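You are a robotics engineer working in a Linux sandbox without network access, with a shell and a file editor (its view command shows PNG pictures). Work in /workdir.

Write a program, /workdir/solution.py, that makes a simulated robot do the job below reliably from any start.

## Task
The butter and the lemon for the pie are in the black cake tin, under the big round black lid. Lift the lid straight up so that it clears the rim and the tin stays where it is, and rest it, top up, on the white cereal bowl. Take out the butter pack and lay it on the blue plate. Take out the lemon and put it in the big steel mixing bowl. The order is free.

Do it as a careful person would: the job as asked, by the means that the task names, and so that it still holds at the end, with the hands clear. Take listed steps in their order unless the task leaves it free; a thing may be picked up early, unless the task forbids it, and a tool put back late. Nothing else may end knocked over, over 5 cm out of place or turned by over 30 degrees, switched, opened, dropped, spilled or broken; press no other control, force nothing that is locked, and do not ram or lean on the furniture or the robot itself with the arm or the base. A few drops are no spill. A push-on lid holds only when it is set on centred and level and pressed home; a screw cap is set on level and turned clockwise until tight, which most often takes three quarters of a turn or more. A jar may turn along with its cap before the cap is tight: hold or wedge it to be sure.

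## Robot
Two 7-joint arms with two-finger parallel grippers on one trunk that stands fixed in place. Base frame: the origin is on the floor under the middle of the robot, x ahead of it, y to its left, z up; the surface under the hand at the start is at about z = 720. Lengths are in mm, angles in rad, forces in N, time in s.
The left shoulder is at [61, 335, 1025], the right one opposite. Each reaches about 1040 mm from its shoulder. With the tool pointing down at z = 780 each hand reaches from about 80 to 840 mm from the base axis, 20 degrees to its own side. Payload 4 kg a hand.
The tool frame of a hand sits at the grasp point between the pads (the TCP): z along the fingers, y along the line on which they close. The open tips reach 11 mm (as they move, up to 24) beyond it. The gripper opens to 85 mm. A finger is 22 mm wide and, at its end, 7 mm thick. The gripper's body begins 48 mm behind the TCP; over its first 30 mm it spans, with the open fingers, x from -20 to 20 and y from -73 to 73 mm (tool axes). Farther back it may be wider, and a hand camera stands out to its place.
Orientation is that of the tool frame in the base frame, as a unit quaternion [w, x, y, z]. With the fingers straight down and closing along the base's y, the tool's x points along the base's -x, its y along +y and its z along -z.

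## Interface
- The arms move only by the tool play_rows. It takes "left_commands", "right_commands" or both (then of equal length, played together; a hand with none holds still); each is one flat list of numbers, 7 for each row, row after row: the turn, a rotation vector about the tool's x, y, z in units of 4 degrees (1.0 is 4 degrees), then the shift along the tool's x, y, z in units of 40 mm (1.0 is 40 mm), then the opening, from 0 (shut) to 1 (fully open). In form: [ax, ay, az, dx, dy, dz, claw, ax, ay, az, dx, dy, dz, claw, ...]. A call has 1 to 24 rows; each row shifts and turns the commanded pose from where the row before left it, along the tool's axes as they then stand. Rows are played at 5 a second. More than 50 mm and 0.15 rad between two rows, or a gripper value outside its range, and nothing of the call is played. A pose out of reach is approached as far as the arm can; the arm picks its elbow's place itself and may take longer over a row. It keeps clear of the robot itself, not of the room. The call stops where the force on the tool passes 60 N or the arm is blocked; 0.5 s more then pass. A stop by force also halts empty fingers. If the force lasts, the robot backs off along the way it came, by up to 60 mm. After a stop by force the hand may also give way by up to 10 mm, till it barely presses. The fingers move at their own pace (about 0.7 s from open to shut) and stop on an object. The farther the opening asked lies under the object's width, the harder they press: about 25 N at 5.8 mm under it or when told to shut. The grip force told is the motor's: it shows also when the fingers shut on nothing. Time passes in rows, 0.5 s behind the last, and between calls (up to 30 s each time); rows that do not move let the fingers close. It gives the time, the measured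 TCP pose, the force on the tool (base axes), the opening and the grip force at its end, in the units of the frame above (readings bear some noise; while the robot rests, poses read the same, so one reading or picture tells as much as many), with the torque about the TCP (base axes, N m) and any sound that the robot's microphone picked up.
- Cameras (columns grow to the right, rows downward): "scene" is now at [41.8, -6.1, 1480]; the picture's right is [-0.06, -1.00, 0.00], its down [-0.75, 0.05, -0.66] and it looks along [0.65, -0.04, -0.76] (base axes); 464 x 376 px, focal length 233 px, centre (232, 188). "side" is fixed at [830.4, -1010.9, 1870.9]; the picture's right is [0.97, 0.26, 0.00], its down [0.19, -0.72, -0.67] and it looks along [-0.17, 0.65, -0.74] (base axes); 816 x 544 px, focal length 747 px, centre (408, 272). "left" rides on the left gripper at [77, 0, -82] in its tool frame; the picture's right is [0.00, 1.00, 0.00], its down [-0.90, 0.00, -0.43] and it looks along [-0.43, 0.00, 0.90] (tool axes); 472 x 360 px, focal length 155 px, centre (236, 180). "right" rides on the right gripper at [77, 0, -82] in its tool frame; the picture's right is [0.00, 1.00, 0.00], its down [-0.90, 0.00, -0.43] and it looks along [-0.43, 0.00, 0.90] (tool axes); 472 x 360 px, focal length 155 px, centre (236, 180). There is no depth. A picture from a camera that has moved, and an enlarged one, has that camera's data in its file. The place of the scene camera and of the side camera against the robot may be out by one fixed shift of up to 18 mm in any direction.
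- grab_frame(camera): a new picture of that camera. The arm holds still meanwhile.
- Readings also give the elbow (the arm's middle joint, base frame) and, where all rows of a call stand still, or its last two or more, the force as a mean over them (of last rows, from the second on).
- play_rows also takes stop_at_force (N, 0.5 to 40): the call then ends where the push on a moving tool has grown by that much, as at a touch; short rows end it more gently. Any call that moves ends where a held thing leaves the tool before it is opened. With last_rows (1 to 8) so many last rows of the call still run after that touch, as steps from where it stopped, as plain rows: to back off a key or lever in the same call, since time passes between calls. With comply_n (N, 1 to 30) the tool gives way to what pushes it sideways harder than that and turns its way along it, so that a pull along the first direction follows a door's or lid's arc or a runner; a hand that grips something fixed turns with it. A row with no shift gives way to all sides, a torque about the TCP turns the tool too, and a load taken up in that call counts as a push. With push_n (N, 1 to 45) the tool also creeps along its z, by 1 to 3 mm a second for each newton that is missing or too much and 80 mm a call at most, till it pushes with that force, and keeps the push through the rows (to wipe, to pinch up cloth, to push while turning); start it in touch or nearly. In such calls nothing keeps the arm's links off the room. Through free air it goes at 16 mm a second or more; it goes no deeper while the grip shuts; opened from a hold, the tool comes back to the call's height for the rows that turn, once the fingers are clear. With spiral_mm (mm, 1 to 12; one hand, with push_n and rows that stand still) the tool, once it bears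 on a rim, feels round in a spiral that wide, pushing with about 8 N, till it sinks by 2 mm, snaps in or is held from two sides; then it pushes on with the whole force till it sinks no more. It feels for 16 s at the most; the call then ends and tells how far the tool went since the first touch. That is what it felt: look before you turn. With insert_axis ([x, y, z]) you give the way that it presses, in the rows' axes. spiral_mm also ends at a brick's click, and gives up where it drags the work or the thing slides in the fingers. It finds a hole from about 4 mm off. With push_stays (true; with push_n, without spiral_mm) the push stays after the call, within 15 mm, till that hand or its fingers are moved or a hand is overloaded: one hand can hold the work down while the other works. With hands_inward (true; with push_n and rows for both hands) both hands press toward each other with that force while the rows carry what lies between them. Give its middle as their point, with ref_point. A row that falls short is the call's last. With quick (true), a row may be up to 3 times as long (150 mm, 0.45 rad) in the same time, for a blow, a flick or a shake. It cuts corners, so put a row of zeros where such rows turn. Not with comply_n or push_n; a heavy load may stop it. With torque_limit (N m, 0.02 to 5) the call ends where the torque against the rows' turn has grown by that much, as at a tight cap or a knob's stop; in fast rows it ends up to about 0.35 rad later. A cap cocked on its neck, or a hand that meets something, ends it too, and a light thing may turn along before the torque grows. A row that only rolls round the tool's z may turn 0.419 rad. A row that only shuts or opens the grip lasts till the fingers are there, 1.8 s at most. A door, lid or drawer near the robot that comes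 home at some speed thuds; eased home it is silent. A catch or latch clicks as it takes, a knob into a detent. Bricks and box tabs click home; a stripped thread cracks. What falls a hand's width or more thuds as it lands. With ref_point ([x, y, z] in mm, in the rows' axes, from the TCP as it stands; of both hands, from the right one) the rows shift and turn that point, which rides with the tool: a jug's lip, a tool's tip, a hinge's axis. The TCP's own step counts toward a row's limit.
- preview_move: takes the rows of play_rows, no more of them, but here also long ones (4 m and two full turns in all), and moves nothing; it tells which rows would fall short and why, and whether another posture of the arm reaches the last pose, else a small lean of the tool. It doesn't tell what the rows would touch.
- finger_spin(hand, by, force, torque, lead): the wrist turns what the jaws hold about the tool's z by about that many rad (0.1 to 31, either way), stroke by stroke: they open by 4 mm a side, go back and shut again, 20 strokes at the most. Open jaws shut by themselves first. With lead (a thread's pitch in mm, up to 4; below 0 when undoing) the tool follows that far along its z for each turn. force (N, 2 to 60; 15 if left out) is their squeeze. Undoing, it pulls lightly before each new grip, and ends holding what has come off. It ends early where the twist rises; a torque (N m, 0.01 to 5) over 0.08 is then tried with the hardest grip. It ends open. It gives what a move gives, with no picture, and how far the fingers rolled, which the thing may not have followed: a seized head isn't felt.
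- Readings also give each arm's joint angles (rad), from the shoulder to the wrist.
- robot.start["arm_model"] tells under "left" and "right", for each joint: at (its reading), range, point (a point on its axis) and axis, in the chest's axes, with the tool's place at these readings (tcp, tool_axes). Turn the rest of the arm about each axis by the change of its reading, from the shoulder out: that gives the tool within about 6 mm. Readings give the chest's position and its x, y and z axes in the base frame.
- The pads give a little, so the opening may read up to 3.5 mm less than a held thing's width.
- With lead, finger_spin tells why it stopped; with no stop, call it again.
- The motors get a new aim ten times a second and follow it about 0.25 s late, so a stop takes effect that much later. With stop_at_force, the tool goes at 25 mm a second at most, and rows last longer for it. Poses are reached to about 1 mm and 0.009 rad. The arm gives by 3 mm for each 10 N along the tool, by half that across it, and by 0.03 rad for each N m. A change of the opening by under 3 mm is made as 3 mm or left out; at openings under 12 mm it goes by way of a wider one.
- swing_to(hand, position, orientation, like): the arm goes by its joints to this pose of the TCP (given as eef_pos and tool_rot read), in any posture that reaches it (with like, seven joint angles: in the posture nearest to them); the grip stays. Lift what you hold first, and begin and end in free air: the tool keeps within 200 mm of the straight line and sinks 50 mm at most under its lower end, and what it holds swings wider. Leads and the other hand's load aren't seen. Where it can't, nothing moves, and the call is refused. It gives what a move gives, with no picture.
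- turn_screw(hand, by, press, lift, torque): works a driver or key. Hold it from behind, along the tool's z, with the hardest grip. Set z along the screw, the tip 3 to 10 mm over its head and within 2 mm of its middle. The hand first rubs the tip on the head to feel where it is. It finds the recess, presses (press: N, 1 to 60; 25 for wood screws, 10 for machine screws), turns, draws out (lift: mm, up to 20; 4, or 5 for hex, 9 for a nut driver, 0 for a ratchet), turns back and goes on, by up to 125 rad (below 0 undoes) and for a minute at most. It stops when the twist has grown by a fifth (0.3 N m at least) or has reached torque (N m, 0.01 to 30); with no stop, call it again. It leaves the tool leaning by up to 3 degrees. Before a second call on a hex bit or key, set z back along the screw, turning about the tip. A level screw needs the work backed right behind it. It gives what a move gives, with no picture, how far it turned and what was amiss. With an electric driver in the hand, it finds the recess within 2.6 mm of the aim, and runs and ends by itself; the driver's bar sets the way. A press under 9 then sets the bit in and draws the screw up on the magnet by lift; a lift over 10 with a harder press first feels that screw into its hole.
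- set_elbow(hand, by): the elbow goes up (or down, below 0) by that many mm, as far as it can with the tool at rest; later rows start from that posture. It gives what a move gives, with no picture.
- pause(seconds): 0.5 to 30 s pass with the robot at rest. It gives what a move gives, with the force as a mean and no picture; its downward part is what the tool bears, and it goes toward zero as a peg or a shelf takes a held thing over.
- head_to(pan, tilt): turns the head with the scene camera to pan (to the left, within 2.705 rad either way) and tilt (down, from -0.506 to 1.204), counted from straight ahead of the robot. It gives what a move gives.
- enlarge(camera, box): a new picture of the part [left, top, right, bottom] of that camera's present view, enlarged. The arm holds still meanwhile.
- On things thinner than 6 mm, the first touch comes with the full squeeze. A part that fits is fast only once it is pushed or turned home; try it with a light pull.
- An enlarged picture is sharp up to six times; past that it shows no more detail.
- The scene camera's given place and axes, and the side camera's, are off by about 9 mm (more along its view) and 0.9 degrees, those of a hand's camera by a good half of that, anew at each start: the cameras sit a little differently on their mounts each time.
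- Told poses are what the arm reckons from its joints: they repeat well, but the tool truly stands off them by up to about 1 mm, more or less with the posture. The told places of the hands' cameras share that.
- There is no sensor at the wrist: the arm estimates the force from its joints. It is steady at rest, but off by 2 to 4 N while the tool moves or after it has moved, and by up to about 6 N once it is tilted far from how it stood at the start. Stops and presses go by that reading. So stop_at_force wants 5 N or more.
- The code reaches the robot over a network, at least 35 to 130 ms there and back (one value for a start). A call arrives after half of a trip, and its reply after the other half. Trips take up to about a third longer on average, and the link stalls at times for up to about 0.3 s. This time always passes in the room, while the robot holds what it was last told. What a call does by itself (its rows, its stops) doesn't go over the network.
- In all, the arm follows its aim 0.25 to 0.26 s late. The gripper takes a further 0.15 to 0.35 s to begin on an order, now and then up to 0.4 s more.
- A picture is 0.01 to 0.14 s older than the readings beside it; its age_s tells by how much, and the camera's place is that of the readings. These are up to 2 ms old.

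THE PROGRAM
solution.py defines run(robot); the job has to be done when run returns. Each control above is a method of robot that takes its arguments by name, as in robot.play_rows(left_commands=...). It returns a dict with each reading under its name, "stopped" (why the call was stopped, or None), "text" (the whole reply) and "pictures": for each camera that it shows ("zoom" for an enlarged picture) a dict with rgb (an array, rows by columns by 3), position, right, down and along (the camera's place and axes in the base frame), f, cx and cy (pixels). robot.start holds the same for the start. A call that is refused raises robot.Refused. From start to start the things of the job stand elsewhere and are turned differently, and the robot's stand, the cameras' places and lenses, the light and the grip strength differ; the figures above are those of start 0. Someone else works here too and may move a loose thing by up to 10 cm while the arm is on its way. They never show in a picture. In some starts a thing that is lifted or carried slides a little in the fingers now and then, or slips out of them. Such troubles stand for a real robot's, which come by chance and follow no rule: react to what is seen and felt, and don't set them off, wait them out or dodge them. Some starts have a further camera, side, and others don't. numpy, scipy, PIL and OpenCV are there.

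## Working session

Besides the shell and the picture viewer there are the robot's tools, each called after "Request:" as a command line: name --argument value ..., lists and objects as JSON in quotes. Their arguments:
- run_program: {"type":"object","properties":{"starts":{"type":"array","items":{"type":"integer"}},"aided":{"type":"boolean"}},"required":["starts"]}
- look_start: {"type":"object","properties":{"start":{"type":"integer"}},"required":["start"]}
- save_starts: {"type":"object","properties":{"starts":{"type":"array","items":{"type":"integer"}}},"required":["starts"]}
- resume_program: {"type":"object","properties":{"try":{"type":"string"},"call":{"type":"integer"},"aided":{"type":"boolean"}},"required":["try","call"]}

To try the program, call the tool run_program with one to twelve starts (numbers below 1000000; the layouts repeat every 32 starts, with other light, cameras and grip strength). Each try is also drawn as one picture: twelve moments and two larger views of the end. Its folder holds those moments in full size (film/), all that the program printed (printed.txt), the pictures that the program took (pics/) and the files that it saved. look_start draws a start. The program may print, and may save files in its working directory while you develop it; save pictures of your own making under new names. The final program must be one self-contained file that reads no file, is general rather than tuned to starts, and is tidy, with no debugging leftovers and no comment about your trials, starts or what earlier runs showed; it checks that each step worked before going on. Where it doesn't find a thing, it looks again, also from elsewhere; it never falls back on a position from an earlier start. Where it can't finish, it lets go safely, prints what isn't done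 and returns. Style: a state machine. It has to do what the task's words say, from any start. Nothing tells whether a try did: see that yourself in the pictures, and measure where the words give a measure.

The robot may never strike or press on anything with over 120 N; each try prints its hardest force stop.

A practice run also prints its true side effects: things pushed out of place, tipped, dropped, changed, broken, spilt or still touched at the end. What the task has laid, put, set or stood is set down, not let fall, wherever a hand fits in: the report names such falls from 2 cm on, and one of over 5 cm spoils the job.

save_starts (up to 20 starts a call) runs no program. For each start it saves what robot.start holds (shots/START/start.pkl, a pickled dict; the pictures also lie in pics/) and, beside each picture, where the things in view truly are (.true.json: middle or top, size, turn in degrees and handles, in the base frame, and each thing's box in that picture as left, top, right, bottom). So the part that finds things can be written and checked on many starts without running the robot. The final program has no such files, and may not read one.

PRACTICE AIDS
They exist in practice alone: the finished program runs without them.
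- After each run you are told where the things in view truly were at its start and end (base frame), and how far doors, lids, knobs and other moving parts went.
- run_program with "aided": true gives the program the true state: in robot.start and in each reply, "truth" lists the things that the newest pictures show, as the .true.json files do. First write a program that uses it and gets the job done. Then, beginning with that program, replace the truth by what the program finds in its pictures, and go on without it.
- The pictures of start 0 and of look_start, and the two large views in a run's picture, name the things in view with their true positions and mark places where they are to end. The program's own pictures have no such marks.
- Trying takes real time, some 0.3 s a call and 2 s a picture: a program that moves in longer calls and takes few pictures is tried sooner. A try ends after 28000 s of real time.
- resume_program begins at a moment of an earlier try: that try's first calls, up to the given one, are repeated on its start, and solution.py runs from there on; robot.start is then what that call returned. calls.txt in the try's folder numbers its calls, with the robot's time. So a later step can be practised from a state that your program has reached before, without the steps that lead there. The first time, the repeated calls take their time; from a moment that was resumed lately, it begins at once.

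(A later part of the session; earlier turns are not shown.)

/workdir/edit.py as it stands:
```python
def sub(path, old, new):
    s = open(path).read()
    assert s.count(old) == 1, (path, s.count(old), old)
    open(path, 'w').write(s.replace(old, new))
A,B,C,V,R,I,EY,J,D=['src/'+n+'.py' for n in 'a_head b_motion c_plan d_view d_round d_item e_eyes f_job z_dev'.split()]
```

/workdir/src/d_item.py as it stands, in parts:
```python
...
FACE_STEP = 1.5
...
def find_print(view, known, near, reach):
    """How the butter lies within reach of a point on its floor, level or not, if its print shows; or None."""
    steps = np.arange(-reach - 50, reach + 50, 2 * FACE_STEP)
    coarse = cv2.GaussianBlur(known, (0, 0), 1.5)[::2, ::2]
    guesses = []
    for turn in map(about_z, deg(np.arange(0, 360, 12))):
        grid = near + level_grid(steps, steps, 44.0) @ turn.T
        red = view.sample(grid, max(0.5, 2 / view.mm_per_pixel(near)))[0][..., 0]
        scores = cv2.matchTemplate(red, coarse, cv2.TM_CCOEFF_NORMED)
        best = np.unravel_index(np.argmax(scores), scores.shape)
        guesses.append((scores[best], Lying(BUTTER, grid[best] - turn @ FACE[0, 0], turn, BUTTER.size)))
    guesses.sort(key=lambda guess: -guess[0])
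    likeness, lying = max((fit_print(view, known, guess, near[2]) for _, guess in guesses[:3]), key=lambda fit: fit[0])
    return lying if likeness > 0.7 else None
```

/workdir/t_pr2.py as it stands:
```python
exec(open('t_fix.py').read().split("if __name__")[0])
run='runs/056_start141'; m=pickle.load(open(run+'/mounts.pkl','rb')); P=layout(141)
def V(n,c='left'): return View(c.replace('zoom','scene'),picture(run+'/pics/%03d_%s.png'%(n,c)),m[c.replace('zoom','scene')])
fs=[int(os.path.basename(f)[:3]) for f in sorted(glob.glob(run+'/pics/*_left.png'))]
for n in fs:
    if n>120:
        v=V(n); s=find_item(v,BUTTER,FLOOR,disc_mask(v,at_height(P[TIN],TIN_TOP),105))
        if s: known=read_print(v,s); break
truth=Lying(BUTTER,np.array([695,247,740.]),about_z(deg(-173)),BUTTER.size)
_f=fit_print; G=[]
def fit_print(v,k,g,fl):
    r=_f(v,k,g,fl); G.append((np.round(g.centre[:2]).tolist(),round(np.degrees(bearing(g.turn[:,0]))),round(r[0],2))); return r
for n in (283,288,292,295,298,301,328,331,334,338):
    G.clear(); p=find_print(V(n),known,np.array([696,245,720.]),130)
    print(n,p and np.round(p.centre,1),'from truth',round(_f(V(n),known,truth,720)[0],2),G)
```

```bash
cd /workdir && python3 - <<'EOF'
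from edit import *
sub(I, '''    coarse = cv2.GaussianBlur(known, (0, 0), 1.5)[::2, ::2]
''', '''    coarse = bright_marks(cv2.GaussianBlur(known, (0, 0), 1.5)[::2, ::2])
''')
sub(I, '''        scores = cv2.matchTemplate(red, coarse, cv2.TM_CCOEFF_NORMED)''', '''        scores = cv2.matchTemplate(bright_marks(red), coarse, cv2.TM_CCOEFF_NORMED)''')
sub(I, '''    steps = np.arange(-reach - 50, reach + 50, 2 * FACE_STEP)
''', '''    def bright_marks(red):
        return cv2.morphologyEx(np.log(red + 10), cv2.MORPH_TOPHAT, np.ones((9, 9), np.uint8))

    steps = np.arange(-reach - 50, reach + 50, 2 * FACE_STEP)
''')
EOF
python3 t_pr2.py; OMP_NUM_THREADS=1 python3 t_pr.py > v/pr2.txt; diff <(awk '{print $1,($3=="None")}' v/pr.txt | grep " 0$") <(awk '{print $1,($3=="None")}' v/pr2.txt | grep " 0$"); grep others v/pr2.txt
```

```text
283 [696.3 245.1 738.6] from truth 0.9 [([699.0, 247.0], -168, np.float64(0.9)), ([696.0, 246.0], 180, np.float64(0.9)), ([696.0, 244.0], 12, np.float64(0.35))]
288 [696.3 246.2 739.8] from truth 0.81 [([699.0, 244.0], -168, np.float64(0.81)), ([696.0, 244.0], 180, np.float64(0.81)), ([667.0, 98.0], 48, np.float64(0.31))]
292 [696.7 248.4 741.6] from truth 0.88 [([696.0, 246.0], -168, np.float64(0.88)), ([728.0, 395.0], 24, np.float64(0.31)), ([725.0, 394.0], 36, np.float64(0.3))]
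295 [696.4 245.1 739.1] from truth 0.78 [([699.0, 244.0], -168, np.float64(0.78)), ([699.0, 246.0], 180, np.float64(0.78)), ([697.0, 241.0], 12, np.float64(0.42))]
298 [696.4 247.6 741.2] from truth 0.88 [([696.0, 246.0], -168, np.float64(0.88)), ([734.0, 361.0], -84, np.float64(0.41)), ([696.0, 246.0], 180, np.float64(0.88))]
301 [696.4 245.2 738.7] from truth 0.89 [([696.0, 244.0], -168, np.float64(0.89)), ([696.0, 244.0], 180, np.float64(0.89)), ([693.0, 270.0], 0, np.float64(0.37))]
328 [696.1 248.4 742. ] from truth 0.88 [([696.0, 246.0], -168, np.float64(0.88)), ([728.0, 395.0], 24, np.float64(0.31)), ([732.0, 395.0], 12, np.float64(0.31))]
331 [695.5 245.2 738.2] from truth 0.81 [([699.0, 247.0], -168, np.float64(0.81)), ([696.0, 246.0], 180, np.float64(0.81)), ([697.0, 241.0], 12, np.float64(0.4))]
334 [696.  248.3 742.3] from truth 0.87 [([696.0, 246.0], -168, np.float64(0.87)), ([734.0, 361.0], -84, np.float64(0.38)), ([696.0, 246.0], 180, np.float64(0.87))]
338 [696.5 245.2 739.7] from truth 0.9 [([696.0, 244.0], -168, np.float64(0.9)), ([696.0, 244.0], 180, np.float64(0.9)), ([690.0, 273.0], 12, np.float64(0.34))]
1,129d0
< tin 0
< 031_start48/160_left.png 0
< 031_start48/173_left.png 0
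< 031_start48/176_left.png 0
< 032_start35/223_left.png 0
< 032_start35/235_left.png 0
< 032_start35/238_left.png 0
< 032_start43/133_left.png 0
< 032_start43/145_left.png 0
< 032_start43/149_left.png 0
< 032_start52/131_left.png 0
< 032_start52/143_left.png 0
< 032_start52/147_left.png 0
< 036_start67/139_left.png 0
< 036_start67/152_left.png 0
< 036_start67/155_left.png 0
< 036_start73/168_left.png 0
< 036_start73/180_left.png 0
< 036_start73/183_left.png 0
< 036_start73/201_left.png 0
< 036_start73/204_left.png 0
< 036_start75/138_left.png 0
< 036_start88/140_left.png 0
< 036_start88/157_left.png 0
< 036_start88/161_left.png 0
< 036_start88/173_left.png 0
< 036_start88/176_left.png 0
< 037_start107/118_left.png 0
< 037_start66/140_left.png 0
< 037_start66/152_left.png 0
< 037_start66/156_left.png 0
< 037_start90/140_left.png 0
< 037_start90/152_left.png 0
< 037_start90/155_left.png 0
< 054_start107/139_left.png 0
< 054_start107/152_left.png 0
< 054_start107/155_left.png 0
< 054_start132/139_left.png 0
< 054_start132/152_left.png 0
< 054_start132/155_left.png 0
< 054_start141/141_left.png 0
< 054_start141/154_left.png 0
< 054_start141/157_left.png 0
< 054_start151/140_left.png 0
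< 054_start151/152_left.png 0
< 054_start151/155_left.png 0
< 054_start155/139_left.png 0
< 054_start155/152_left.png 0
< 054_start155/155_left.png 0
< 054_start74/141_left.png 0
< 054_start74/154_left.png 0
< 054_start74/157_left.png 0
< 054_start95/142_left.png 0
< 054_start95/155_left.png 0
< 054_start95/158_left.png 0
< others 0
< left 0
< 031_start48/198_left.png 0
< 032_start35/256_left.png 0
< 032_start43/170_left.png 0
< 032_start43/179_left.png 0
< 032_start43/196_left.png 0
< 032_start43/213_left.png 0
< 032_start43/225_left.png 0
< 032_start52/168_left.png 0
< 036_start67/176_left.png 0
< 036_start73/225_left.png 0
< 036_start88/197_left.png 0
< 037_start107/143_left.png 0
< 037_start66/177_left.png 0
< 037_start90/176_left.png 0
< 054_start107/177_left.png 0
< 054_start132/177_left.png 0
< 054_start141/179_left.png 0
< 054_start151/176_left.png 0
< 054_start155/176_left.png 0
< 054_start74/179_left.png 0
< 054_start95/180_left.png 0
< others 0
< scene 0
< 031_start48/202_zoom.png 0
< 031_start48/204_zoom.png 0
< 032_start35/260_zoom.png 0
< 032_start35/262_zoom.png 0
< 032_start35/302_zoom.png 0
< 032_start35/304_zoom.png 0
< 032_start35/344_zoom.png 0
< 032_start35/346_zoom.png 0
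< 032_start43/174_zoom.png 0
< 032_start43/176_zoom.png 0
< 032_start43/190_zoom.png 0
< 032_start43/192_zoom.png 0
< 032_start43/207_zoom.png 0
< 032_start43/209_zoom.png 0
< 032_start52/172_zoom.png 0
< 032_start52/174_zoom.png 0
< 036_start67/181_zoom.png 0
< 036_start67/183_zoom.png 0
< 036_start73/230_zoom.png 0
< 036_start73/232_zoom.png 0
< 036_start88/202_zoom.png 0
< 036_start88/204_zoom.png 0
< 037_start107/158_zoom.png 0
< 037_start107/159_zoom.png 0
< 037_start107/171_zoom.png 0
< 037_start107/172_zoom.png 0
< 037_start107/184_zoom.png 0
< 037_start107/185_zoom.png 0
< 037_start107/197_zoom.png 0
< 037_start107/198_zoom.png 0
< 037_start66/182_zoom.png 0
< 037_start66/184_zoom.png 0
< 037_start90/181_zoom.png 0
< 037_start90/183_zoom.png 0
< 054_start107/182_zoom.png 0
< 054_start107/184_zoom.png 0
< 054_start132/182_zoom.png 0
< 054_start132/184_zoom.png 0
< 054_start141/184_zoom.png 0
< 054_start141/186_zoom.png 0
< 054_start151/181_zoom.png 0
< 054_start151/183_zoom.png 0
< 054_start155/181_zoom.png 0
< 054_start155/183_zoom.png 0
< 054_start74/184_zoom.png 0
< 054_start74/186_zoom.png 0
< 054_start95/185_zoom.png 0
< 054_start95/187_zoom.png 0
< others 0multiprocessing.pool.RemoteTraceback: 
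"""
Traceback (most recent call last):
  File "/workdir/t_pr.py", line 25, in job
    out.append((cam,f[5:].replace('/pics',''),round(max(LAST),2),p and np.round(p.centre-P[PLATE],1).tolist(),p and round(np.degrees(np.arccos(p.turn[2,2])),1),shows_in_goal(v,BUTTER,P[PLATE])))
                                                                                                                                                                ^^^^^^^^^^^^^
NameError: name 'shows_in_goal' is not defined
"""

The above exception was the direct cause of the following exception:

Traceback (most recent call last):
  File "/workdir/t_pr.py", line 29, in <module>
    with Pool(2) as p: res=sum(p.map(job,runs),[])
                               ~~~~~^^^^^^^^^^
NameError: name 'shows_in_goal' is not defined
```

```bash
cd /workdir && ls && cat build.sh && wc -l src/*.py && cat edit.py
```

```text
__pycache__
build.sh
data.py
edit.py
ex.py
lay.py
lib.py
mont.py
mounts.pkl
pics
runs
shots
solution.py
src
src_054
src_all.py
start0
t_a.py
t_b.py
t_c.py
t_cal.py
t_close.py
t_dbg.py
t_fix.py
t_geo.py
t_geo2.py
t_item.py
t_kin.py
t_kin2.py
t_kin3.py
t_ncc.py
t_part.py
t_plan.py
t_plan2.py
t_plan3.py
t_pr.py
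t_pr2.py
t_print.py
t_prof.py
t_reg.py
t_regi.py
t_round.py
t_score.py
t_sift.py
t_tin.py
t_tum.py
v
#!/bin/sh
# build.sh [dev [extra python line] [extra file]]
cd /workdir
cat src/a_head.py src/b_motion.py src/c_plan.py src/d_view.py src/d_round.py src/d_item.py src/e_eyes.py src/f_job.py > solution.py
[ "$1" = dev ] && cat src/z_dev.py >> solution.py
[ -n "$2" ] && echo "$2" >> solution.py
[ -n "$3" ] && cat src/$3 >> solution.py
python3 -m py_compile solution.py && wc -l solution.py
   56 src/a_head.py
  206 src/b_motion.py
  261 src/c_plan.py
  155 src/d_item.py
  123 src/d_round.py
   41 src/d_truth.py
   52 src/d_view.py
   49 src/e_eyes.py
  223 src/e_job0.py
  577 src/f_job.py
   40 src/x_elbow.py
   73 src/z_dev.py
   33 src/z_drop.py
 1889 total
def sub(path, old, new):
    s = open(path).read()
    assert s.count(old) == 1, (path, s.count(old), old)
    open(path, 'w').write(s.replace(old, new))
A,B,C,V,R,I,EY,J,D=['src/'+n+'.py' for n in 'a_head b_motion c_plan d_view d_round d_item e_eyes f_job z_dev'.split()]
```

```bash
cd /workdir && cat src/a_head.py src/b_motion.py
```

```text
"""Lift the lid off the cake tin onto the cereal bowl, then put the lemon into the steel
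bowl and the butter on the blue plate.

The lid is carried by both hands, cradled on their open fingers. The scene camera finds
things roughly; the hand cameras, calibrated against the lid, measure them.
Lengths are in mm and angles in rad, in the base frame. A hand pose is the vector
[x, y, z, yaw, lean_x, lean_y]: the yaw of the camera's side of the hand, and the
direction and angle by which the fingers lean from straight down.
"""
import itertools
from collections import Counter, namedtuple

import cv2
import numpy as np
from numpy.linalg import norm
from scipy import ndimage, signal
from scipy.optimize import least_squares
from scipy.spatial.transform import Rotation

HANDS = ("left", "right")
UP = np.array([0.0, 0.0, 1.0])
TABLE = 720.0
TRAVEL_Z = 920.0            # a hand and its load pass over everything at this height
deg = np.radians


class Trouble(Exception):
    """A step did not work out."""


def unit(angle):
    return np.array([np.cos(angle), np.sin(angle)])


def bearing(vector):
    return np.arctan2(vector[1], vector[0])


def distance(a, b):
    """Horizontal distance."""
    return float(np.hypot(a[0] - b[0], a[1] - b[1]))


def about_z(angle):
    return Rotation.from_rotvec(angle * UP).as_matrix()


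def level_grid(xs, ys, z):
    return np.stack(np.broadcast_arrays(xs[:, None], ys[None, :], z), axis=-1)


def at_height(point, z):
    """The point or pose, moved straight up or down to a height."""
    return np.array([*point[:2], z, *point[3:]])


# ---------------------------------------------------------------- poses and motion

SHOULDER = {"left": np.array([60.0, 330.0, 1025.0]), "right": np.array([60.0, -330.0, 1025.0])}
WRIST_TO_TCP = 309.5
ARM_SPAN = (280.0, 731.0)                               # shoulder to wrist
MIDDLE_YAW = {"left": deg(320), "right": deg(40)}       # the middle of the last joint's range
YAW_SPAN = deg(125)
FULL_GAP = 85.0
PARK = {"left": np.array([350.0, 400.0, 1060.0, deg(230), 0.0, 0.0]),
        "right": np.array([350.0, -420.0, 1060.0, deg(130), 0.0, 0.0])}
# Joint angles of either parked arm. With the elbows out, hands that lean inward keep their wrists within range.
ELBOW_UP = (-0.3, 0.0, 0.0, 1.8, 0.0, 1.3, 2.5)
ELBOW_OUT = (-1.25, 0.87, -2.05, 1.8, 0.75, 1.78, 1.45)


def axes(pose):
    """The tool's axes, as columns."""
    c, s = unit(pose[3])
    upright = np.array([[c, s, 0.0], [s, -c, 0.0], [0.0, 0.0, -1.0]])
    return Rotation.from_rotvec([pose[5], -pose[4], 0.0]).as_matrix() @ upright


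def hand_yaw(hand, yaw):
    """The same direction, counted within the hand's own range."""
    return MIDDLE_YAW[hand] + (yaw - MIDDLE_YAW[hand] + np.pi) % (2 * np.pi) - np.pi


def pose_from_axes(hand, position, tool):
    z = tool[:, 2]
    lean = unit(bearing(z)) * np.arccos(np.clip(-z[2], -1, 1))
    upright = Rotation.from_rotvec([-lean[1], lean[0], 0.0]).as_matrix() @ tool
    return np.array([*position, hand_yaw(hand, bearing(upright[:, 0])), *lean])


def pose_with(point, in_tool, yaw, lean):
    """The pose that brings a point of the tool frame to a point of the room."""
    pose = np.array([0.0, 0.0, 0.0, yaw, *lean])
    pose[:3] = point - axes(pose) @ in_tool
    return pose


def raised(pose, by, along=UP):
    return pose + np.array([*(by * along), 0, 0, 0])


def arm_stretch(hand, pose):
    return norm(pose[:3] - WRIST_TO_TCP * axes(pose)[:, 2] - SHOULDER[hand])


def reach_margin(hand, pose):
    """How far the wrist stays within the arm's span; negative if the pose is out of reach."""
    if abs(pose[3] - MIDDLE_YAW[hand]) > YAW_SPAN:
        return -100.0
    stretch = arm_stretch(hand, pose)
    return min(stretch - ARM_SPAN[0], ARM_SPAN[1] - stretch)


def within_reach(hand, pose):
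    """The pose, drawn toward the shoulder if it lies too far out."""
    pose = pose.copy()
    while arm_stretch(hand, pose) > ARM_SPAN[1] - 8:
        pose[:2] += 2.0 * unit(bearing(SHOULDER[hand] - pose[:3]))
    return pose


def eased(rows):
    """Fractions of a way that starts and ends gently; no step is over 1.5 / rows."""
    u = np.linspace(0, 1, max(int(np.ceil(rows)), 1) + 1)
    return 3 * u ** 2 - 2 * u ** 3


def straight_paths(starts, goals, step):
    """Paths of equal length for the hands, with at most a step between two poses."""
    ways = {hand: goals[hand] - starts[hand] for hand in goals}
    rows = max(max(norm(way[:3]) / step, (abs(way[3]) + np.hypot(*way[4:])) / 0.14) for way in ways.values())
    return {hand: [starts[hand] + s * ways[hand] for s in eased(1.5 * rows)] for hand in goals}


class Arms:
    """Moves the hands and keeps the newest readings."""

    def __init__(self, robot):
        self.robot = robot
        self.now = robot.start
        self.opening = {hand: min(self.gap(hand), FULL_GAP) for hand in HANDS}
        self.aim = self.poses()         # as last commanded

    def pose(self, hand):
        w, x, y, z = self.now[hand + "_tool_rot"]
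        return pose_from_axes(hand, self.now[hand + "_eef_pos"], Rotation.from_quat([x, y, z, w]).as_matrix())

    def poses(self):
        return {hand: self.pose(hand) for hand in HANDS}

    def gap(self, hand):
        return self.now[hand + "_finger_gap"]

    def squeeze(self, hand):
        return self.now[hand + "_finger_force"]

    def near(self, goals, tolerance=5.0):
        errors = [self.pose(hand) - goal for hand, goal in goals.items()]
        return all(norm(e[:3]) < tolerance and np.abs(e[3:]).max() < tolerance / 100 for e in errors)

    def pause(self, seconds):
        self.now = self.robot.pause(seconds=seconds)

    def commands(self, paths):
        commands = {hand + "_commands": [] for hand in paths}
        for hand, path in paths.items():
            for a, b in zip(path, path[1:]):
                turn = Rotation.from_matrix(axes(a).T @ axes(b)).as_rotvec() / deg(4)
                shift = axes(a).T @ (b[:3] - a[:3]) / 40
                commands[hand + "_commands"] += [*turn.tolist(), *shift.tolist(), self.opening[hand] / FULL_GAP]
        return commands

    def feasible(self, paths):
        """Whether the arms can follow the paths."""
        sparse = {hand: [path[round(k)] for k in np.linspace(0, len(path) - 1, min(len(path), 25))]
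                  for hand, path in paths.items()}
        return "fall short" not in self.robot.preview_move(**self.commands(sparse))["text"]

    def follow(self, paths, **options):
        """Play paths of equal length, each from its first pose on. True if they were played to their ends."""
        count = len(next(iter(paths.values()))) - 1
        for rows in np.array_split(np.arange(count), -(-count // 24)):
            part = {hand: path[rows[0]:rows[-1] + 2] for hand, path in paths.items()}
            self.now = self.robot.play_rows(**self.commands(part), **options)
            self.aim.update({hand: path[-1] for hand, path in part.items()})
            if self.now["stopped"] or not self.near({hand: self.aim[hand] for hand in paths}, 9.0):
                self.aim.update(self.reached(part))
                return False
        return True

    def reached(self, paths):
        """The poses up to which the hands have followed their paths."""
        fine = {hand: np.concatenate([np.linspace(a, b, 20) for a, b in zip(path, path[1:])])
                for hand, path in paths.items()}
        nearest = np.argmin(sum(((poses - self.pose(hand))[:, :3] ** 2).sum(axis=1) for hand, poses in fine.items()))
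        return {hand: poses[nearest] for hand, poses in fine.items()}

    def attempt(self, goals, step=45.0, **options):
        """Move the hands straight to their goals, by at most a step for each row. True if they got there."""
        return self.follow(straight_paths(self.poses(), goals, step), **options) and self.near(goals)

    def move(self, goals, step=45.0):
        """Move the hands through free air. A high hand that falls short gets there in another posture."""
        if self.attempt(goals, step):
            return
        for hand, goal in goals.items():
            if not self.now["stopped"] and not self.attempt({hand: goal}, step) and not self.now["stopped"]:
                if min(goal[2], self.pose(hand)[2]) > TRAVEL_Z - 10:
                    self.swing(hand, goal)
        if self.now["stopped"] or not self.near(goals):
            raise Trouble("a hand did not get to its place: %s" % (self.now["stopped"] or "out of reach"))

    def move_over(self, hand, goal, z):
        """Bring the hand to a height over its goal: first across, then up or down."""
        for height in (self.pose(hand)[2], z):
            pose = within_reach(hand, at_height(goal, height))
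            if not self.near({hand: pose}, 1.0):
                self.move({hand: pose})

    def swing(self, hand, goal, posture=ELBOW_UP):
        x, y, z, w = Rotation.from_matrix(axes(goal)).as_quat().tolist()
        self.now = self.robot.swing_to(hand=hand, position=goal[:3].tolist(), orientation=[w, x, y, z],
                                       like=list(posture))
        self.aim[hand] = self.pose(hand)

    def feel(self, goals, step=20.0):
        """Move the hands where they might touch something, and stop if they do."""
        self.attempt(goals, step, stop_at_force=12)
        if not self.near(goals, 6.0):
            raise Trouble("a hand met something on its way: %s" % (self.now["stopped"] or "out of reach"))

    def back_out(self, hands, by):
        """Draw the hands back along their fingers."""
        poses = {hand: self.pose(hand) for hand in hands}
        self.attempt({hand: raised(pose, -by, axes(pose)[:, 2]) for hand, pose in poses.items()}, step=14.0)

    def rise(self, hands):
        """Bring those of the hands that are low straight up to the travelling height."""
        goals = {hand: within_reach(hand, at_height(self.pose(hand), TRAVEL_Z))
                 for hand in hands if self.pose(hand)[2] < TRAVEL_Z - 10}
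        if goals:
            self.move(goals, step=35.0)

    def park(self, hands=HANDS, posture=ELBOW_UP):
        """Take empty hands out of the way, open and with the arms in a known posture."""
        self.rise(hands)
        self.opening.update(dict.fromkeys(hands, FULL_GAP))
        goals = {hand: PARK[hand] for hand in hands if not self.near({hand: PARK[hand]})}
        goals = {hand: goal for hand, goal in goals.items()
                 if self.feasible(straight_paths(self.poses(), {hand: goal}, 45.0))}
        if goals:
            self.move(goals)
        for hand in hands:
            wrist_off = np.abs(np.subtract(self.now[hand + "_joint angles"], posture)[4:]).max()
            if wrist_off > 0.5 or not self.near({hand: PARK[hand]}):
                self.swing(hand, PARK[hand], posture)

    def set_gap(self, hand, gap):
        self.opening[hand] = float(np.clip(gap, 0, FULL_GAP))
        self.follow({hand: [self.pose(hand)] * 2})
```

```bash
cd /workdir && cat src/f_job.py
```

```text
# ---------------------------------------------------------------- the job

STEPS = {LID: "the lid is not on the cereal bowl", LEMON: "the lemon is not in the steel bowl",
         BUTTER: "the butter is not on the plate"}
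MOST_TRIES = 5
MOST_TROUBLES = 25
NEARBY = 130.0              # how far from its last place a thing is sought first


class Job:
    """The state machine: each state is a method that returns the next one, or None at the end."""

    def __init__(self, robot):
        self.arms = Arms(robot)
        self.eyes = Eyes(robot, self.arms)
        self.place = {}         # of each round thing's foot
        self.last_place = {}    # where the lemon and the butter were last seen or left the hand
        self.laid = {}          # the grasps of those that were last let go in their goals
        self.wrapper = None     # the butter's print
        self.done = set()
        self.tries = Counter()
        self.calibrated = False
        self.item = None        # the one in work
        self.lying = None       # how it lies
        self.other = None       # how the other one lies, if it is near
        self.grasp = None       # while it is held
        self.lid_source = None  # while the lid is held: its place and the hands' turn when it was taken
        self.at_lid = False     # while the fingers may be under the lid's edge

    def where(self, thing):
        if thing not in self.place:
            raise Trouble("the %s was not found" % thing.name)
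        return self.place[thing]

    def others(self, at):
        """The round things that do not stand at a place, with their own places."""
        return [(thing, place) for thing, place in self.place.items() if distance(place, at) > 0.8 * thing.radius]

    def obstacles(self, at):
        return [solid(*other) for other in self.others(at)]

    def sight(self, view, thing):
        """Look for a round thing near its last place."""
        at = self.where(thing)
        return find_round(view, thing, at, NEARBY, [other for other in self.others(at) if other[0] is not LID])

    def sight_from_scene(self, thing):
        return self.sight(self.eyes.from_scene(self.where(thing), thing.radius + NEARBY), thing)

    # ------------------------------------------------------------ looking and choosing

    def under_lid(self, lid):
        """The thing that a lid at this place lies on, going by the last places; at first that is the tin."""
        for thing in (TIN, CEREAL_BOWL):
            if lid[2] > TABLE + 40 and distance(self.place.get(thing, lid), lid) < 110:
                return thing
        return None

    def find_things(self):
        """Look over the table, from ever new places, till all the round things are found."""
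        self.place.pop(LID, None)
        found = {}
        for view in self.eyes.over_table():
            for thing, z in ((LID, TIN_TOP), (LID, TABLE), (PLATE, TABLE), (STEEL_BOWL, TABLE), (TIN, TABLE),
                             (CEREAL_BOWL, TABLE)):
                if LID in found and thing is self.under_lid(found[LID]):
                    found[thing] = at_height(found[LID], TABLE)
                elif thing not in found:
                    taken = found if thing is LID else {**self.place, **found}
                    others = [other for other in taken.items() if other[0] is not thing]
                    sighting = find_round(view, thing, at_height(Eyes.TABLE_MIDDLE, z), 500.0, others)
                    if sighting:
                        found[thing] = sighting.at
            if len(found) == 5:
                break
        self.place.update(found)

    def shows_in_goal(self, view, item):
        at = self.where(item.goal)
        if item is LEMON:
            return yellow_in_bowl(view, at)
        if self.wrapper is None or item in self.laid and self.laid[item].lying.tumbled:
            # Its plain sides look like the plate, so the touch at setting it down has to do.
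            return item in self.laid
        lying = find_print(view, self.wrapper, at_height(at, PLATE_FLOOR), 60.0)
        return lying is not None and distance(lying.centre, at) < PLATE.radius / 2

    def lies_in_goal(self, item):
        """Whether the item shows in its goal, to the scene camera or else to its hand. The hands are parked."""
        hand, at = item.hand, self.where(item.goal)
        pose = view_pose(hand, at + item.goal.height * UP, 240, bearing(at - SHOULDER[hand]), least_lean=20)
        return (self.shows_in_goal(self.eyes.from_scene(at, 1.5 * item.goal.radius), item)
                or self.shows_in_goal(self.eyes.from_hand_at(hand, pose), item))

    def survey(self):
        """Find the round things and see which steps hold."""
        self.arms.park()
        self.find_things()
        if LID not in self.place or self.under_lid(self.place[LID]) is not CEREAL_BOWL:
            self.done.discard(LID)
        self.done -= {item for item in (LEMON, BUTTER) if item in self.done and not self.lies_in_goal(item)}
        return self.choose

    def choose(self):
        """Begin the open step that was tried least."""
        if not self.calibrated:
            steps = ["cameras"]
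        elif LID in self.place and self.under_lid(self.place[LID]) is TIN:
            steps = [LID]
        else:
            steps = [step for step in STEPS if step not in self.done]
        step = min(steps, key=self.tries.__getitem__, default=None)
        if step is None or self.tries[step] == MOST_TRIES:
            return None
        self.tries[step] += 1
        if step == "cameras":
            return self.calibrate
        if step is LID:
            return self.take_lid
        self.item = step
        return self.seek_item

    def sight_from_pose(self, hand, pose, thing):
        self.arms.move({hand: pose})
        sighting = self.sight(self.eyes.from_hands(hand)[0], thing)
        if sighting:
            self.place[thing] = sighting.at
        return sighting

    def sight_lid_all_round(self, hand):
        sightings = []
        for turn, beyond, away in ((50, 110, 230), (0, 0, 320), (-50, 110, 230)):
            at = self.where(LID)
            target = at + [*(beyond * unit(bearing(at - SHOULDER[hand]))), LID.height]
            yaw = MIDDLE_YAW[hand] + deg(turn if hand == "left" else -turn)
            sightings.append(self.sight_from_pose(hand, view_pose(hand, target, away, yaw), LID))
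        sightings.append(self.sight_from_pose(hand, cradle(self.place[LID], 0.0, HOVER)[hand], LID))
        if sum(map(bool, sightings)) < 3:
            raise Trouble("the %s hand does not see the lid" % hand)
        return sightings

    def sight_cereal_bowl(self, hand):
        for yaw, away in ((90, 240), (40, 300), (0, 240)):
            pose = view_pose(hand, at_height(self.place[CEREAL_BOWL], CEREAL_BOWL_TOP), away, deg(yaw))
            sighting = self.sight_from_pose(hand, pose, CEREAL_BOWL)
            if sighting:
                return sighting
        return None

    def calibrate(self):
        """Look at the lid and the cereal bowl from several sides, to learn how the cameras sit on their mounts."""
        sightings = []
        for hand in HANDS:
            sightings += self.sight_lid_all_round(hand)
            if hand == "right" and CEREAL_BOWL in self.place:
                sightings.append(self.sight_cereal_bowl(hand))
            self.arms.park([hand])
        sightings += [self.sight_from_scene(thing) for thing in (LID, CEREAL_BOWL) if thing in self.place]
        places, misfit = adjust_mounts([sighting for sighting in sightings if sighting])
        if misfit > 3.0:
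            for mount in self.eyes.mounts.values():
                mount[:] = 0
            raise Trouble("the pictures disagree by %.0f mm" % misfit)
        self.place.update(places)
        for thing in (PLATE, STEEL_BOWL):
            sighting = thing in self.place and self.sight_from_scene(thing)
            if sighting:
                self.place[thing] = sighting.at
        self.calibrated = True
        return self.choose

    # ------------------------------------------------------------ the lid

    def see_lid(self, at, reach):
        """Where the hand cameras see the middle of the lid's underside: a row for each one that does."""
        points = []
        for view in self.eyes.from_hands(*HANDS):
            sighting = find_round(view, LID, at, reach, leniency=0.15)
            if sighting:
                top = sighting.at + LID.height * UP
                points.append(view.on_level(view.project(top)[None], top[2] + sighting.lift)[0] - LID.height * UP)
        return np.array(points)

    def lid_rests(self, at):
        """Whether the lid is seen to lie level at that place."""
        seen = self.see_lid(at, 40.0)
        return len(seen) > 0 and np.abs(seen[:, 2] - at[2]).max() < 4.5

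    def holds_lid(self):
        """Whether the lid keeps the hands apart, or is seen between them."""
        left, right = self.arms.poses().values()
        if distance(left, right) - distance(*self.arms.aim.values()) > 4.0:
            return True
        at = (left + right)[:3] / 2 - WEDGED[0] * UP
        return any(norm(point - at) < 25 for point in self.see_lid(at, 30.0))

    def carry(self, at, turn, stance, step, **options):
        """Move both hands together, as a cradle. True if they got there."""
        return self.arms.follow(cradle_path(self.arms.aim, cradle(at, turn, stance), step), **options)

    def take_lid(self):
        """Slide the fingers of both hands under the lid's edge, and lift it straight up."""
        at = self.where(LID)
        support = self.under_lid(at)
        if support is None:
            raise Trouble("the fingers cannot get under the lid where it lies")
        at = at_height(at, TABLE + support.height)
        turn = cradle_options([at], [UNDER], self.obstacles(at))[0][1]
        self.arms.park(posture=ELBOW_OUT)
        self.arms.move(cradle(at, turn, HOVER))
        if support is CEREAL_BOWL:
            self.place[LID] = at
            return self.leave_lid
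        for stance in (READY, UNDER):
            seen = self.see_lid(at, NEARBY)
            if not len(seen) or distance(seen.mean(axis=0), at) > 20:
                raise Trouble("the lid is not where it was")
            at = seen.mean(axis=0)
            self.at_lid = True
            self.arms.feel(cradle(at, turn, stance), step=10.0 if stance is UNDER else 20.0)
        self.lid_source = at, turn
        self.place[TIN] = at_height(at, TABLE)
        del self.place[LID]
        lifted = (all(self.carry(at, turn, stance, 6.0) for stance in RAISING)
                  and self.carry(at_height(at, CARRY_Z), turn, SQUEEZED, 15.0))
        if not (lifted and self.holds_lid()):
            raise Trouble("the lid did not come up in the hands")
        return self.lay_lid

    def carry_over(self, options):
        """Carry the lid over the first of the places that the arms can get to. Gives that place and turn."""
        for (at, turn), bulge in itertools.product(options[:30], (0.0, 60.0, 120.0)):
            paths = cradle_path(self.arms.aim, cradle(at_height(at, CARRY_Z), turn, SQUEEZED), 30.0, bulge)
            whole = {hand: path + [cradle(at, turn, READY)[hand]] for hand, path in paths.items()}
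            margin = min(reach_margin(hand, pose) for hand, path in whole.items() for pose in path[1:])
            if margin > 0 and self.arms.feasible(whole):
                if not self.arms.follow(paths):
                    raise Trouble("the hands were stopped while they carried the lid")
                return at, turn
        raise Trouble("the hands find no way to carry the lid")

    def cereal_bowl_moved(self):
        sighting = self.sight_from_scene(CEREAL_BOWL)
        moved = sighting and distance(sighting.at, self.place[CEREAL_BOWL]) > 10
        if moved:
            self.place[CEREAL_BOWL] = sighting.at
        return moved

    def lay_lid(self):
        """Lower the lid onto the cereal bowl, and let go only if it stays there when the hands ease off."""
        self.cereal_bowl_moved()
        for _ in range(3):
            bowl = self.place[CEREAL_BOWL]
            aside = np.array([*unit(bearing(bowl - self.place[TIN])), 0.0])
            places = [at_height(bowl, CEREAL_BOWL_TOP) + off_centre * aside for off_centre in (0, 4, 8, 12, 16)]
            at, turn = self.carry_over(cradle_options(places, [WEDGED, LOOSE], self.obstacles(bowl)))
            if not self.holds_lid():
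                raise Trouble("the lid is not in the hands")
            if self.cereal_bowl_moved():
                continue
            if self.carry(at + 12 * UP, turn, SQUEEZED, 20.0, stop_at_force=15):
                self.carry(at - 2 * UP, turn, SQUEEZED, 4.0, stop_at_force=12)
            if self.arms.near(cradle(at, turn, WEDGED), 8.0):
                self.carry(at, turn, LOOSE, 4.0)
                if self.lid_rests(at):
                    self.lid_source = None
                    self.place[LID] = at
                    self.carry(at, turn, READY, 14.0)
                    self.at_lid = False
                    self.arms.move(cradle(at, turn, HOVER))
                    return self.leave_lid
                self.carry(at, turn, SQUEEZED, 4.0)
            self.carry(at_height(at, CARRY_Z), turn, SQUEEZED, 15.0)
            self.carry_over([self.lid_source])
            self.cereal_bowl_moved()
        raise Trouble("the lid does not come to rest on the cereal bowl")

    def leave_lid(self):
        """With the hands above the lid, see that it lies well."""
        if not self.lid_rests(self.place[LID]):
            raise Trouble("the lid does not lie level on the cereal bowl")
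        self.done.add(LID)
        self.arms.park()
        return self.choose

    def return_lid(self):
        """Put the lid back where it was taken from."""
        at, turn = self.carry_over([self.lid_source])
        for stance in (*RAISING[::-1], UNDER):
            if not self.carry(at, turn, stance, 8.0, stop_at_force=20):
                break

    # ------------------------------------------------------------ the lemon and the butter

    def support_at(self, point):
        """The round thing that an item at this point lies in or on; None for the table or the plate."""
        for thing in (TIN, STEEL_BOWL, LID):
            if thing in self.place and distance(point, self.place[thing]) < thing.radius:
                return thing
        return None

    def floor_at(self, point):
        support = self.support_at(point)
        return self.place[LID][2] + LID_FLOOR if support is LID else FLOOR if support else TABLE

    def around(self, view, point, reach=NEARBY + 50):
        """The pixels that show the surroundings of a point, apart from the item's goal."""
        goal = self.item.goal
        return disc_mask(view, point, reach) & ~disc_mask(view, self.where(goal) + goal.height * UP, goal.radius + 5)

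    def view_from_above(self, point):
        hand = self.item.hand
        self.arms.move({hand: view_pose(hand, at_height(point, TABLE + 30), 250, MIDDLE_YAW[hand] + deg(45))})
        return self.eyes.from_hands(hand)[0]

    def see_item(self, view, near, with_other=False):
        """How the item lies near a point, going by its outline and, once that is known, the butter's print."""
        vessel = self.support_at(near) if self.support_at(near) in INSIDE else TIN
        sighting = self.sight(view, vessel)
        if sighting:
            self.place[vessel] = sighting.at
        near = at_height(near, self.floor_at(near))
        if self.support_at(near) is vessel:
            allowed = disc_mask(view, self.place[vessel] + vessel.height * UP, vessel.radius)
        else:
            allowed = self.around(view, near)
        if with_other:
            self.other = find_item(view, LEMON if self.item is BUTTER else BUTTER, near[2], allowed)
        lying = find_item(view, self.item, near[2], allowed)
        if self.item is LEMON:
            return lying
        if self.wrapper is None:
            self.wrapper = lying and read_print(view, lying)
            return lying
        by_print = find_print(view, self.wrapper, near, NEARBY)
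        flat_in_tin = lying and by_print and self.support_at(near) is TIN and norm(by_print.centre - lying.centre) < 9
        return lying if flat_in_tin else by_print       # the outline is more exact, where it applies

    def see_tumbled(self, view, near):
        """If the butter's blue shows near a point, look at it from all round. Gives how it lies, or None."""
        def largest_blob(view):
            return max(blobs(view, BUTTER, TABLE, self.around(view, at_height(near, TABLE))), key=cv2.contourArea,
                       default=None)

        hull = largest_blob(view)
        if hull is None:
            return None
        near = view.on_level(hull, TABLE + 50).mean(axis=0)
        views = [view] + [self.view_from_above(near[:2] + 60 * unit(angle)) for angle in deg((0, 120, 240))]
        seen = [(view, hull) for view, hull in zip(views, map(largest_blob, views)) if hull is not None]
        return fit_tumbled(seen, self.floor_at(near)) if len(seen) > 2 else None

    def look_at_item(self, near):
        """Note how the item lies near a point, as its hand sees it from above. True if it is there."""
        view = self.view_from_above(near)
        self.lying = self.see_item(view, near, with_other=True)
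        if not self.lying and self.item is BUTTER:
            self.lying = self.see_tumbled(view, near)
        if self.lying:
            self.last_place[self.item] = self.lying.centre
        return self.lying is not None

    def likely_places(self):
        """Where the item may be: at its last place, in the tin, in its goal, or where the table shows its like."""
        item = self.item
        if item in self.last_place:
            yield self.last_place[item]
        yield from (self.where(TIN), self.where(item.goal))
        self.arms.park()
        for view in self.eyes.over_table():
            for floor in (TABLE, CEREAL_BOWL_TOP + LID_FLOOR):
                middle = at_height(Eyes.TABLE_MIDDLE, floor)
                by_print = item is BUTTER and self.wrapper is not None and find_print(view, self.wrapper, middle, 450.0)
                lying = by_print or find_item(view, item, floor, self.around(view, middle, 560.0))
                if lying:
                    yield lying.centre
                    self.arms.park()

    def seek_item(self):
        """Find the item. One that fell into its goal is taken anew and set down, if that can be done."""
        if (self.item in self.laid or self.tries[self.item] == MOST_TRIES) and self.lies_in_goal(self.item):
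            return self.finish_item
        if not any(map(self.look_at_item, self.likely_places())):
            raise Trouble("the %s was not found" % self.item.name)
        return self.take_item

    def plan_setting_down(self, grasp):
        at = self.where(self.item.goal)
        if self.item is LEMON:
            return plan_bowl(grasp, at)
        return plan_laying(grasp, at_height(at, PLATE_FLOOR), self.obstacles(at) + [solid(PLATE, at)])

    def plan_grasp(self):
        support = self.support_at(self.lying.centre)
        obstacles = [solid(thing, at) for thing, at in self.place.items() if thing is not support]
        if support:
            at = self.place[support]
            obstacles.append(hollow(support, at) if support in INSIDE else solid(LID, at - 8 * UP))
        if self.other:
            obstacles.append(item_solid(self.other))
        for lying in ways_up(self.lying) if self.lying.tumbled else [self.lying]:
            grasp = plan_grasp(lying, obstacles)
            if grasp and (not lying.tumbled or self.plan_setting_down(grasp) is not None):
                return grasp
        raise Trouble("the hand cannot get round the " + self.item.name)

    def holds_item(self):
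        hand = self.item.hand
        return self.arms.squeeze(hand) > 2.5 and self.arms.gap(hand) > self.grasp.lying.size[1] - 20

    def check_hold(self):
        if not self.holds_item():
            raise Trouble("the %s is not in the hand" % self.item.name)

    def close_on(self, lying):
        """Shut the fingers: fully on the lemon, and on the soft butter just so far that they bear on it."""
        hand = self.item.hand
        for gap in [0.0] if self.item is LEMON else lying.size[1] - BUTTER_PINCH * np.array([1, 2]):
            self.arms.set_gap(hand, gap)
            self.arms.pause(1.0)
            if self.arms.squeeze(hand) > 3.5:
                break

    def item_stayed(self):
        """Look again from where the hand hovers, and in doubt from higher up. Whether the item lies as before."""
        hand, centre = self.item.hand, self.lying.centre
        self.lying = self.see_item(self.eyes.from_hands(hand)[0], centre)
        if not self.lying or distance(centre, self.lying.centre) > 8:
            self.arms.rise([hand])
            if not self.look_at_item(centre):
                raise Trouble("the %s is not where it was" % self.item.name)
        return distance(centre, self.lying.centre) <= 8

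    def hover(self):
        """Plan a grasp and bring the hand, opened for it, over its place."""
        hand, grasp = self.item.hand, self.plan_grasp()
        rim = TABLE + (STEEL_BOWL if self.support_at(self.lying.centre) is STEEL_BOWL else TIN).height
        self.arms.opening[hand] = grasp.gap
        self.arms.move_over(hand, grasp.before, max(grasp.pose[2] + 100, rim + 50))
        return grasp

    def take_item(self):
        """Hover over the item, look again, and take it by its width."""
        hand = self.item.hand
        for _ in range(4):
            if not self.lying.tumbled:      # else it has just been seen from all round
                self.hover()
                if not self.item_stayed():
                    continue
            grasp = self.hover()
            self.arms.feel({hand: grasp.before})
            self.arms.feel({hand: grasp.pose})
            self.grasp = grasp
            self.laid.pop(self.item, None)
            self.close_on(grasp.lying)
            self.check_hold()
            centre = grasp.lying.centre
            cramped = not grasp.firm and self.support_at(centre) is TIN and distance(centre, self.place[TIN]) > 12
            return self.shift_item if cramped and not self.other else self.put_item
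        raise Trouble("the %s does not lie still" % self.item.name)

    def release(self):
        hand = self.item.hand
        self.arms.set_gap(hand, self.arms.gap(hand) + (12 if self.item is LEMON else 22))
        self.last_place[self.item] = self.arms.pose(hand)[:3]
        self.grasp = None

    def set_down(self, pose):
        """Lower the held item till it touches, and let go. False if it was stopped well above its place."""
        hand = self.item.hand
        if self.arms.pose(hand)[2] < pose[2] + 30 or self.arms.attempt({hand: raised(pose, 20)}, 20.0, stop_at_force=8):
            self.arms.attempt({hand: raised(pose, -3)}, 3.0, stop_at_force=6)
        if not self.arms.near({hand: raised(pose, 8)}, 16.0):
            return False
        self.release()
        return True

    def shift_item(self):
        """Near the tin's wall only a shallow grip is possible: move the item to the middle, to take it anew."""
        hand, pose, lying = self.item.hand, self.grasp.pose, self.grasp.lying
        shifted = np.array([*(pose[:2] + (self.place[TIN] - lying.centre)[:2]), *pose[2:]])
        self.arms.move({hand: raised(pose, 6)}, step=10.0)
        self.arms.feel({hand: raised(shifted, 6)}, step=15.0)
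        if not self.set_down(shifted):
            raise Trouble("the %s cannot be set down in the tin" % self.item.name)
        self.arms.rise([hand])
        if not self.look_at_item(self.place[TIN]) or distance(self.lying.centre, lying.centre) < 5:
            raise Trouble("the %s did not come along" % self.item.name)
        return self.take_item

    def see_goal(self, tolerance):
        """Look again at the plate or the steel bowl. Gives how far it is off its noted place; None if it is unseen."""
        goal = self.item.goal
        sighting = self.sight(self.eyes.from_hands(self.item.hand)[0], goal) or self.sight_from_scene(goal)
        if not sighting:
            return None
        off = distance(sighting.at, self.place[goal])
        if off > tolerance + 10 * (sighting.view.camera == "scene"):
            self.place[goal] = sighting.at
            return off
        return 0.0

    def move_over_goal(self):
        """Bring the held item high over its goal. Gives the pose that sets it down there."""
        hand, pose = self.item.hand, self.plan_setting_down(self.grasp)
        if pose is None:
            raise Trouble("the %s is out of reach" % self.item.goal.name)
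        self.arms.move({hand: within_reach(hand, at_height(pose, TRAVEL_Z))})
        return pose

    def put_item(self):
        """Carry the item over its goal, looking at that on the way down, and set it down there."""
        hand, grasp = self.item.hand, self.grasp
        for _ in range(5):
            self.arms.rise([hand])
            self.check_hold()
            self.see_goal(12.0)
            pose = self.move_over_goal()
            from_above = self.see_goal(2.0)
            if from_above:
                pose = self.move_over_goal()
            self.arms.attempt({hand: raised(pose, 50)}, 25.0, stop_at_force=8)
            from_near = self.see_goal(12.0)
            self.check_hold()
            in_place = from_near == 0 or from_near is None and from_above is not None
            if in_place and self.set_down(pose):
                self.laid[self.item] = grasp
                return self.leave_item
        raise Trouble("the %s cannot be set down in its place" % self.item.name)

    def leave_item(self):
        item, hand = self.item, self.item.hand
        self.arms.rise([hand])
        arrived = self.shows_in_goal(self.eyes.from_hands(hand)[0], item)
        self.arms.park([hand])
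        if not arrived:
            raise Trouble("the %s does not show in its place" % item.name)
        return self.finish_item

    def finish_item(self):
        self.done.add(self.item)
        return self.survey if len(self.done) == len(STEPS) else self.choose

    # ------------------------------------------------------------ after a trouble

    def let_go(self):
        """Put back what the hands still hold."""
        self.arms.pause(0.5)
        if self.lid_source and self.holds_lid():
            self.return_lid()
        self.lid_source = None
        if self.at_lid:
            self.arms.back_out(HANDS, 48.0)
            self.at_lid = False
        if self.grasp and self.holds_item():
            hand, pose = self.item.hand, self.grasp.pose
            if distance(self.arms.pose(hand), pose) > 8:
                self.arms.rise([hand])
                self.arms.move({hand: within_reach(hand, at_height(pose, TRAVEL_Z))})
            self.set_down(pose)
        if self.grasp:
            self.release()
        return self.survey


def run(robot):
    job = Job(robot)
    state, troubles = job.survey, 0
    while state:
        try:
            state = state()
        except (Trouble, robot.Refused) as trouble:
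            print("%s: %s" % (state.__name__, trouble))
            troubles += 1
            state = job.let_go if troubles <= MOST_TROUBLES else None
    undone = [text for step, text in STEPS.items() if step not in job.done]
    print("Not done: %s." % "; ".join(undone) if undone else "Done.")
```

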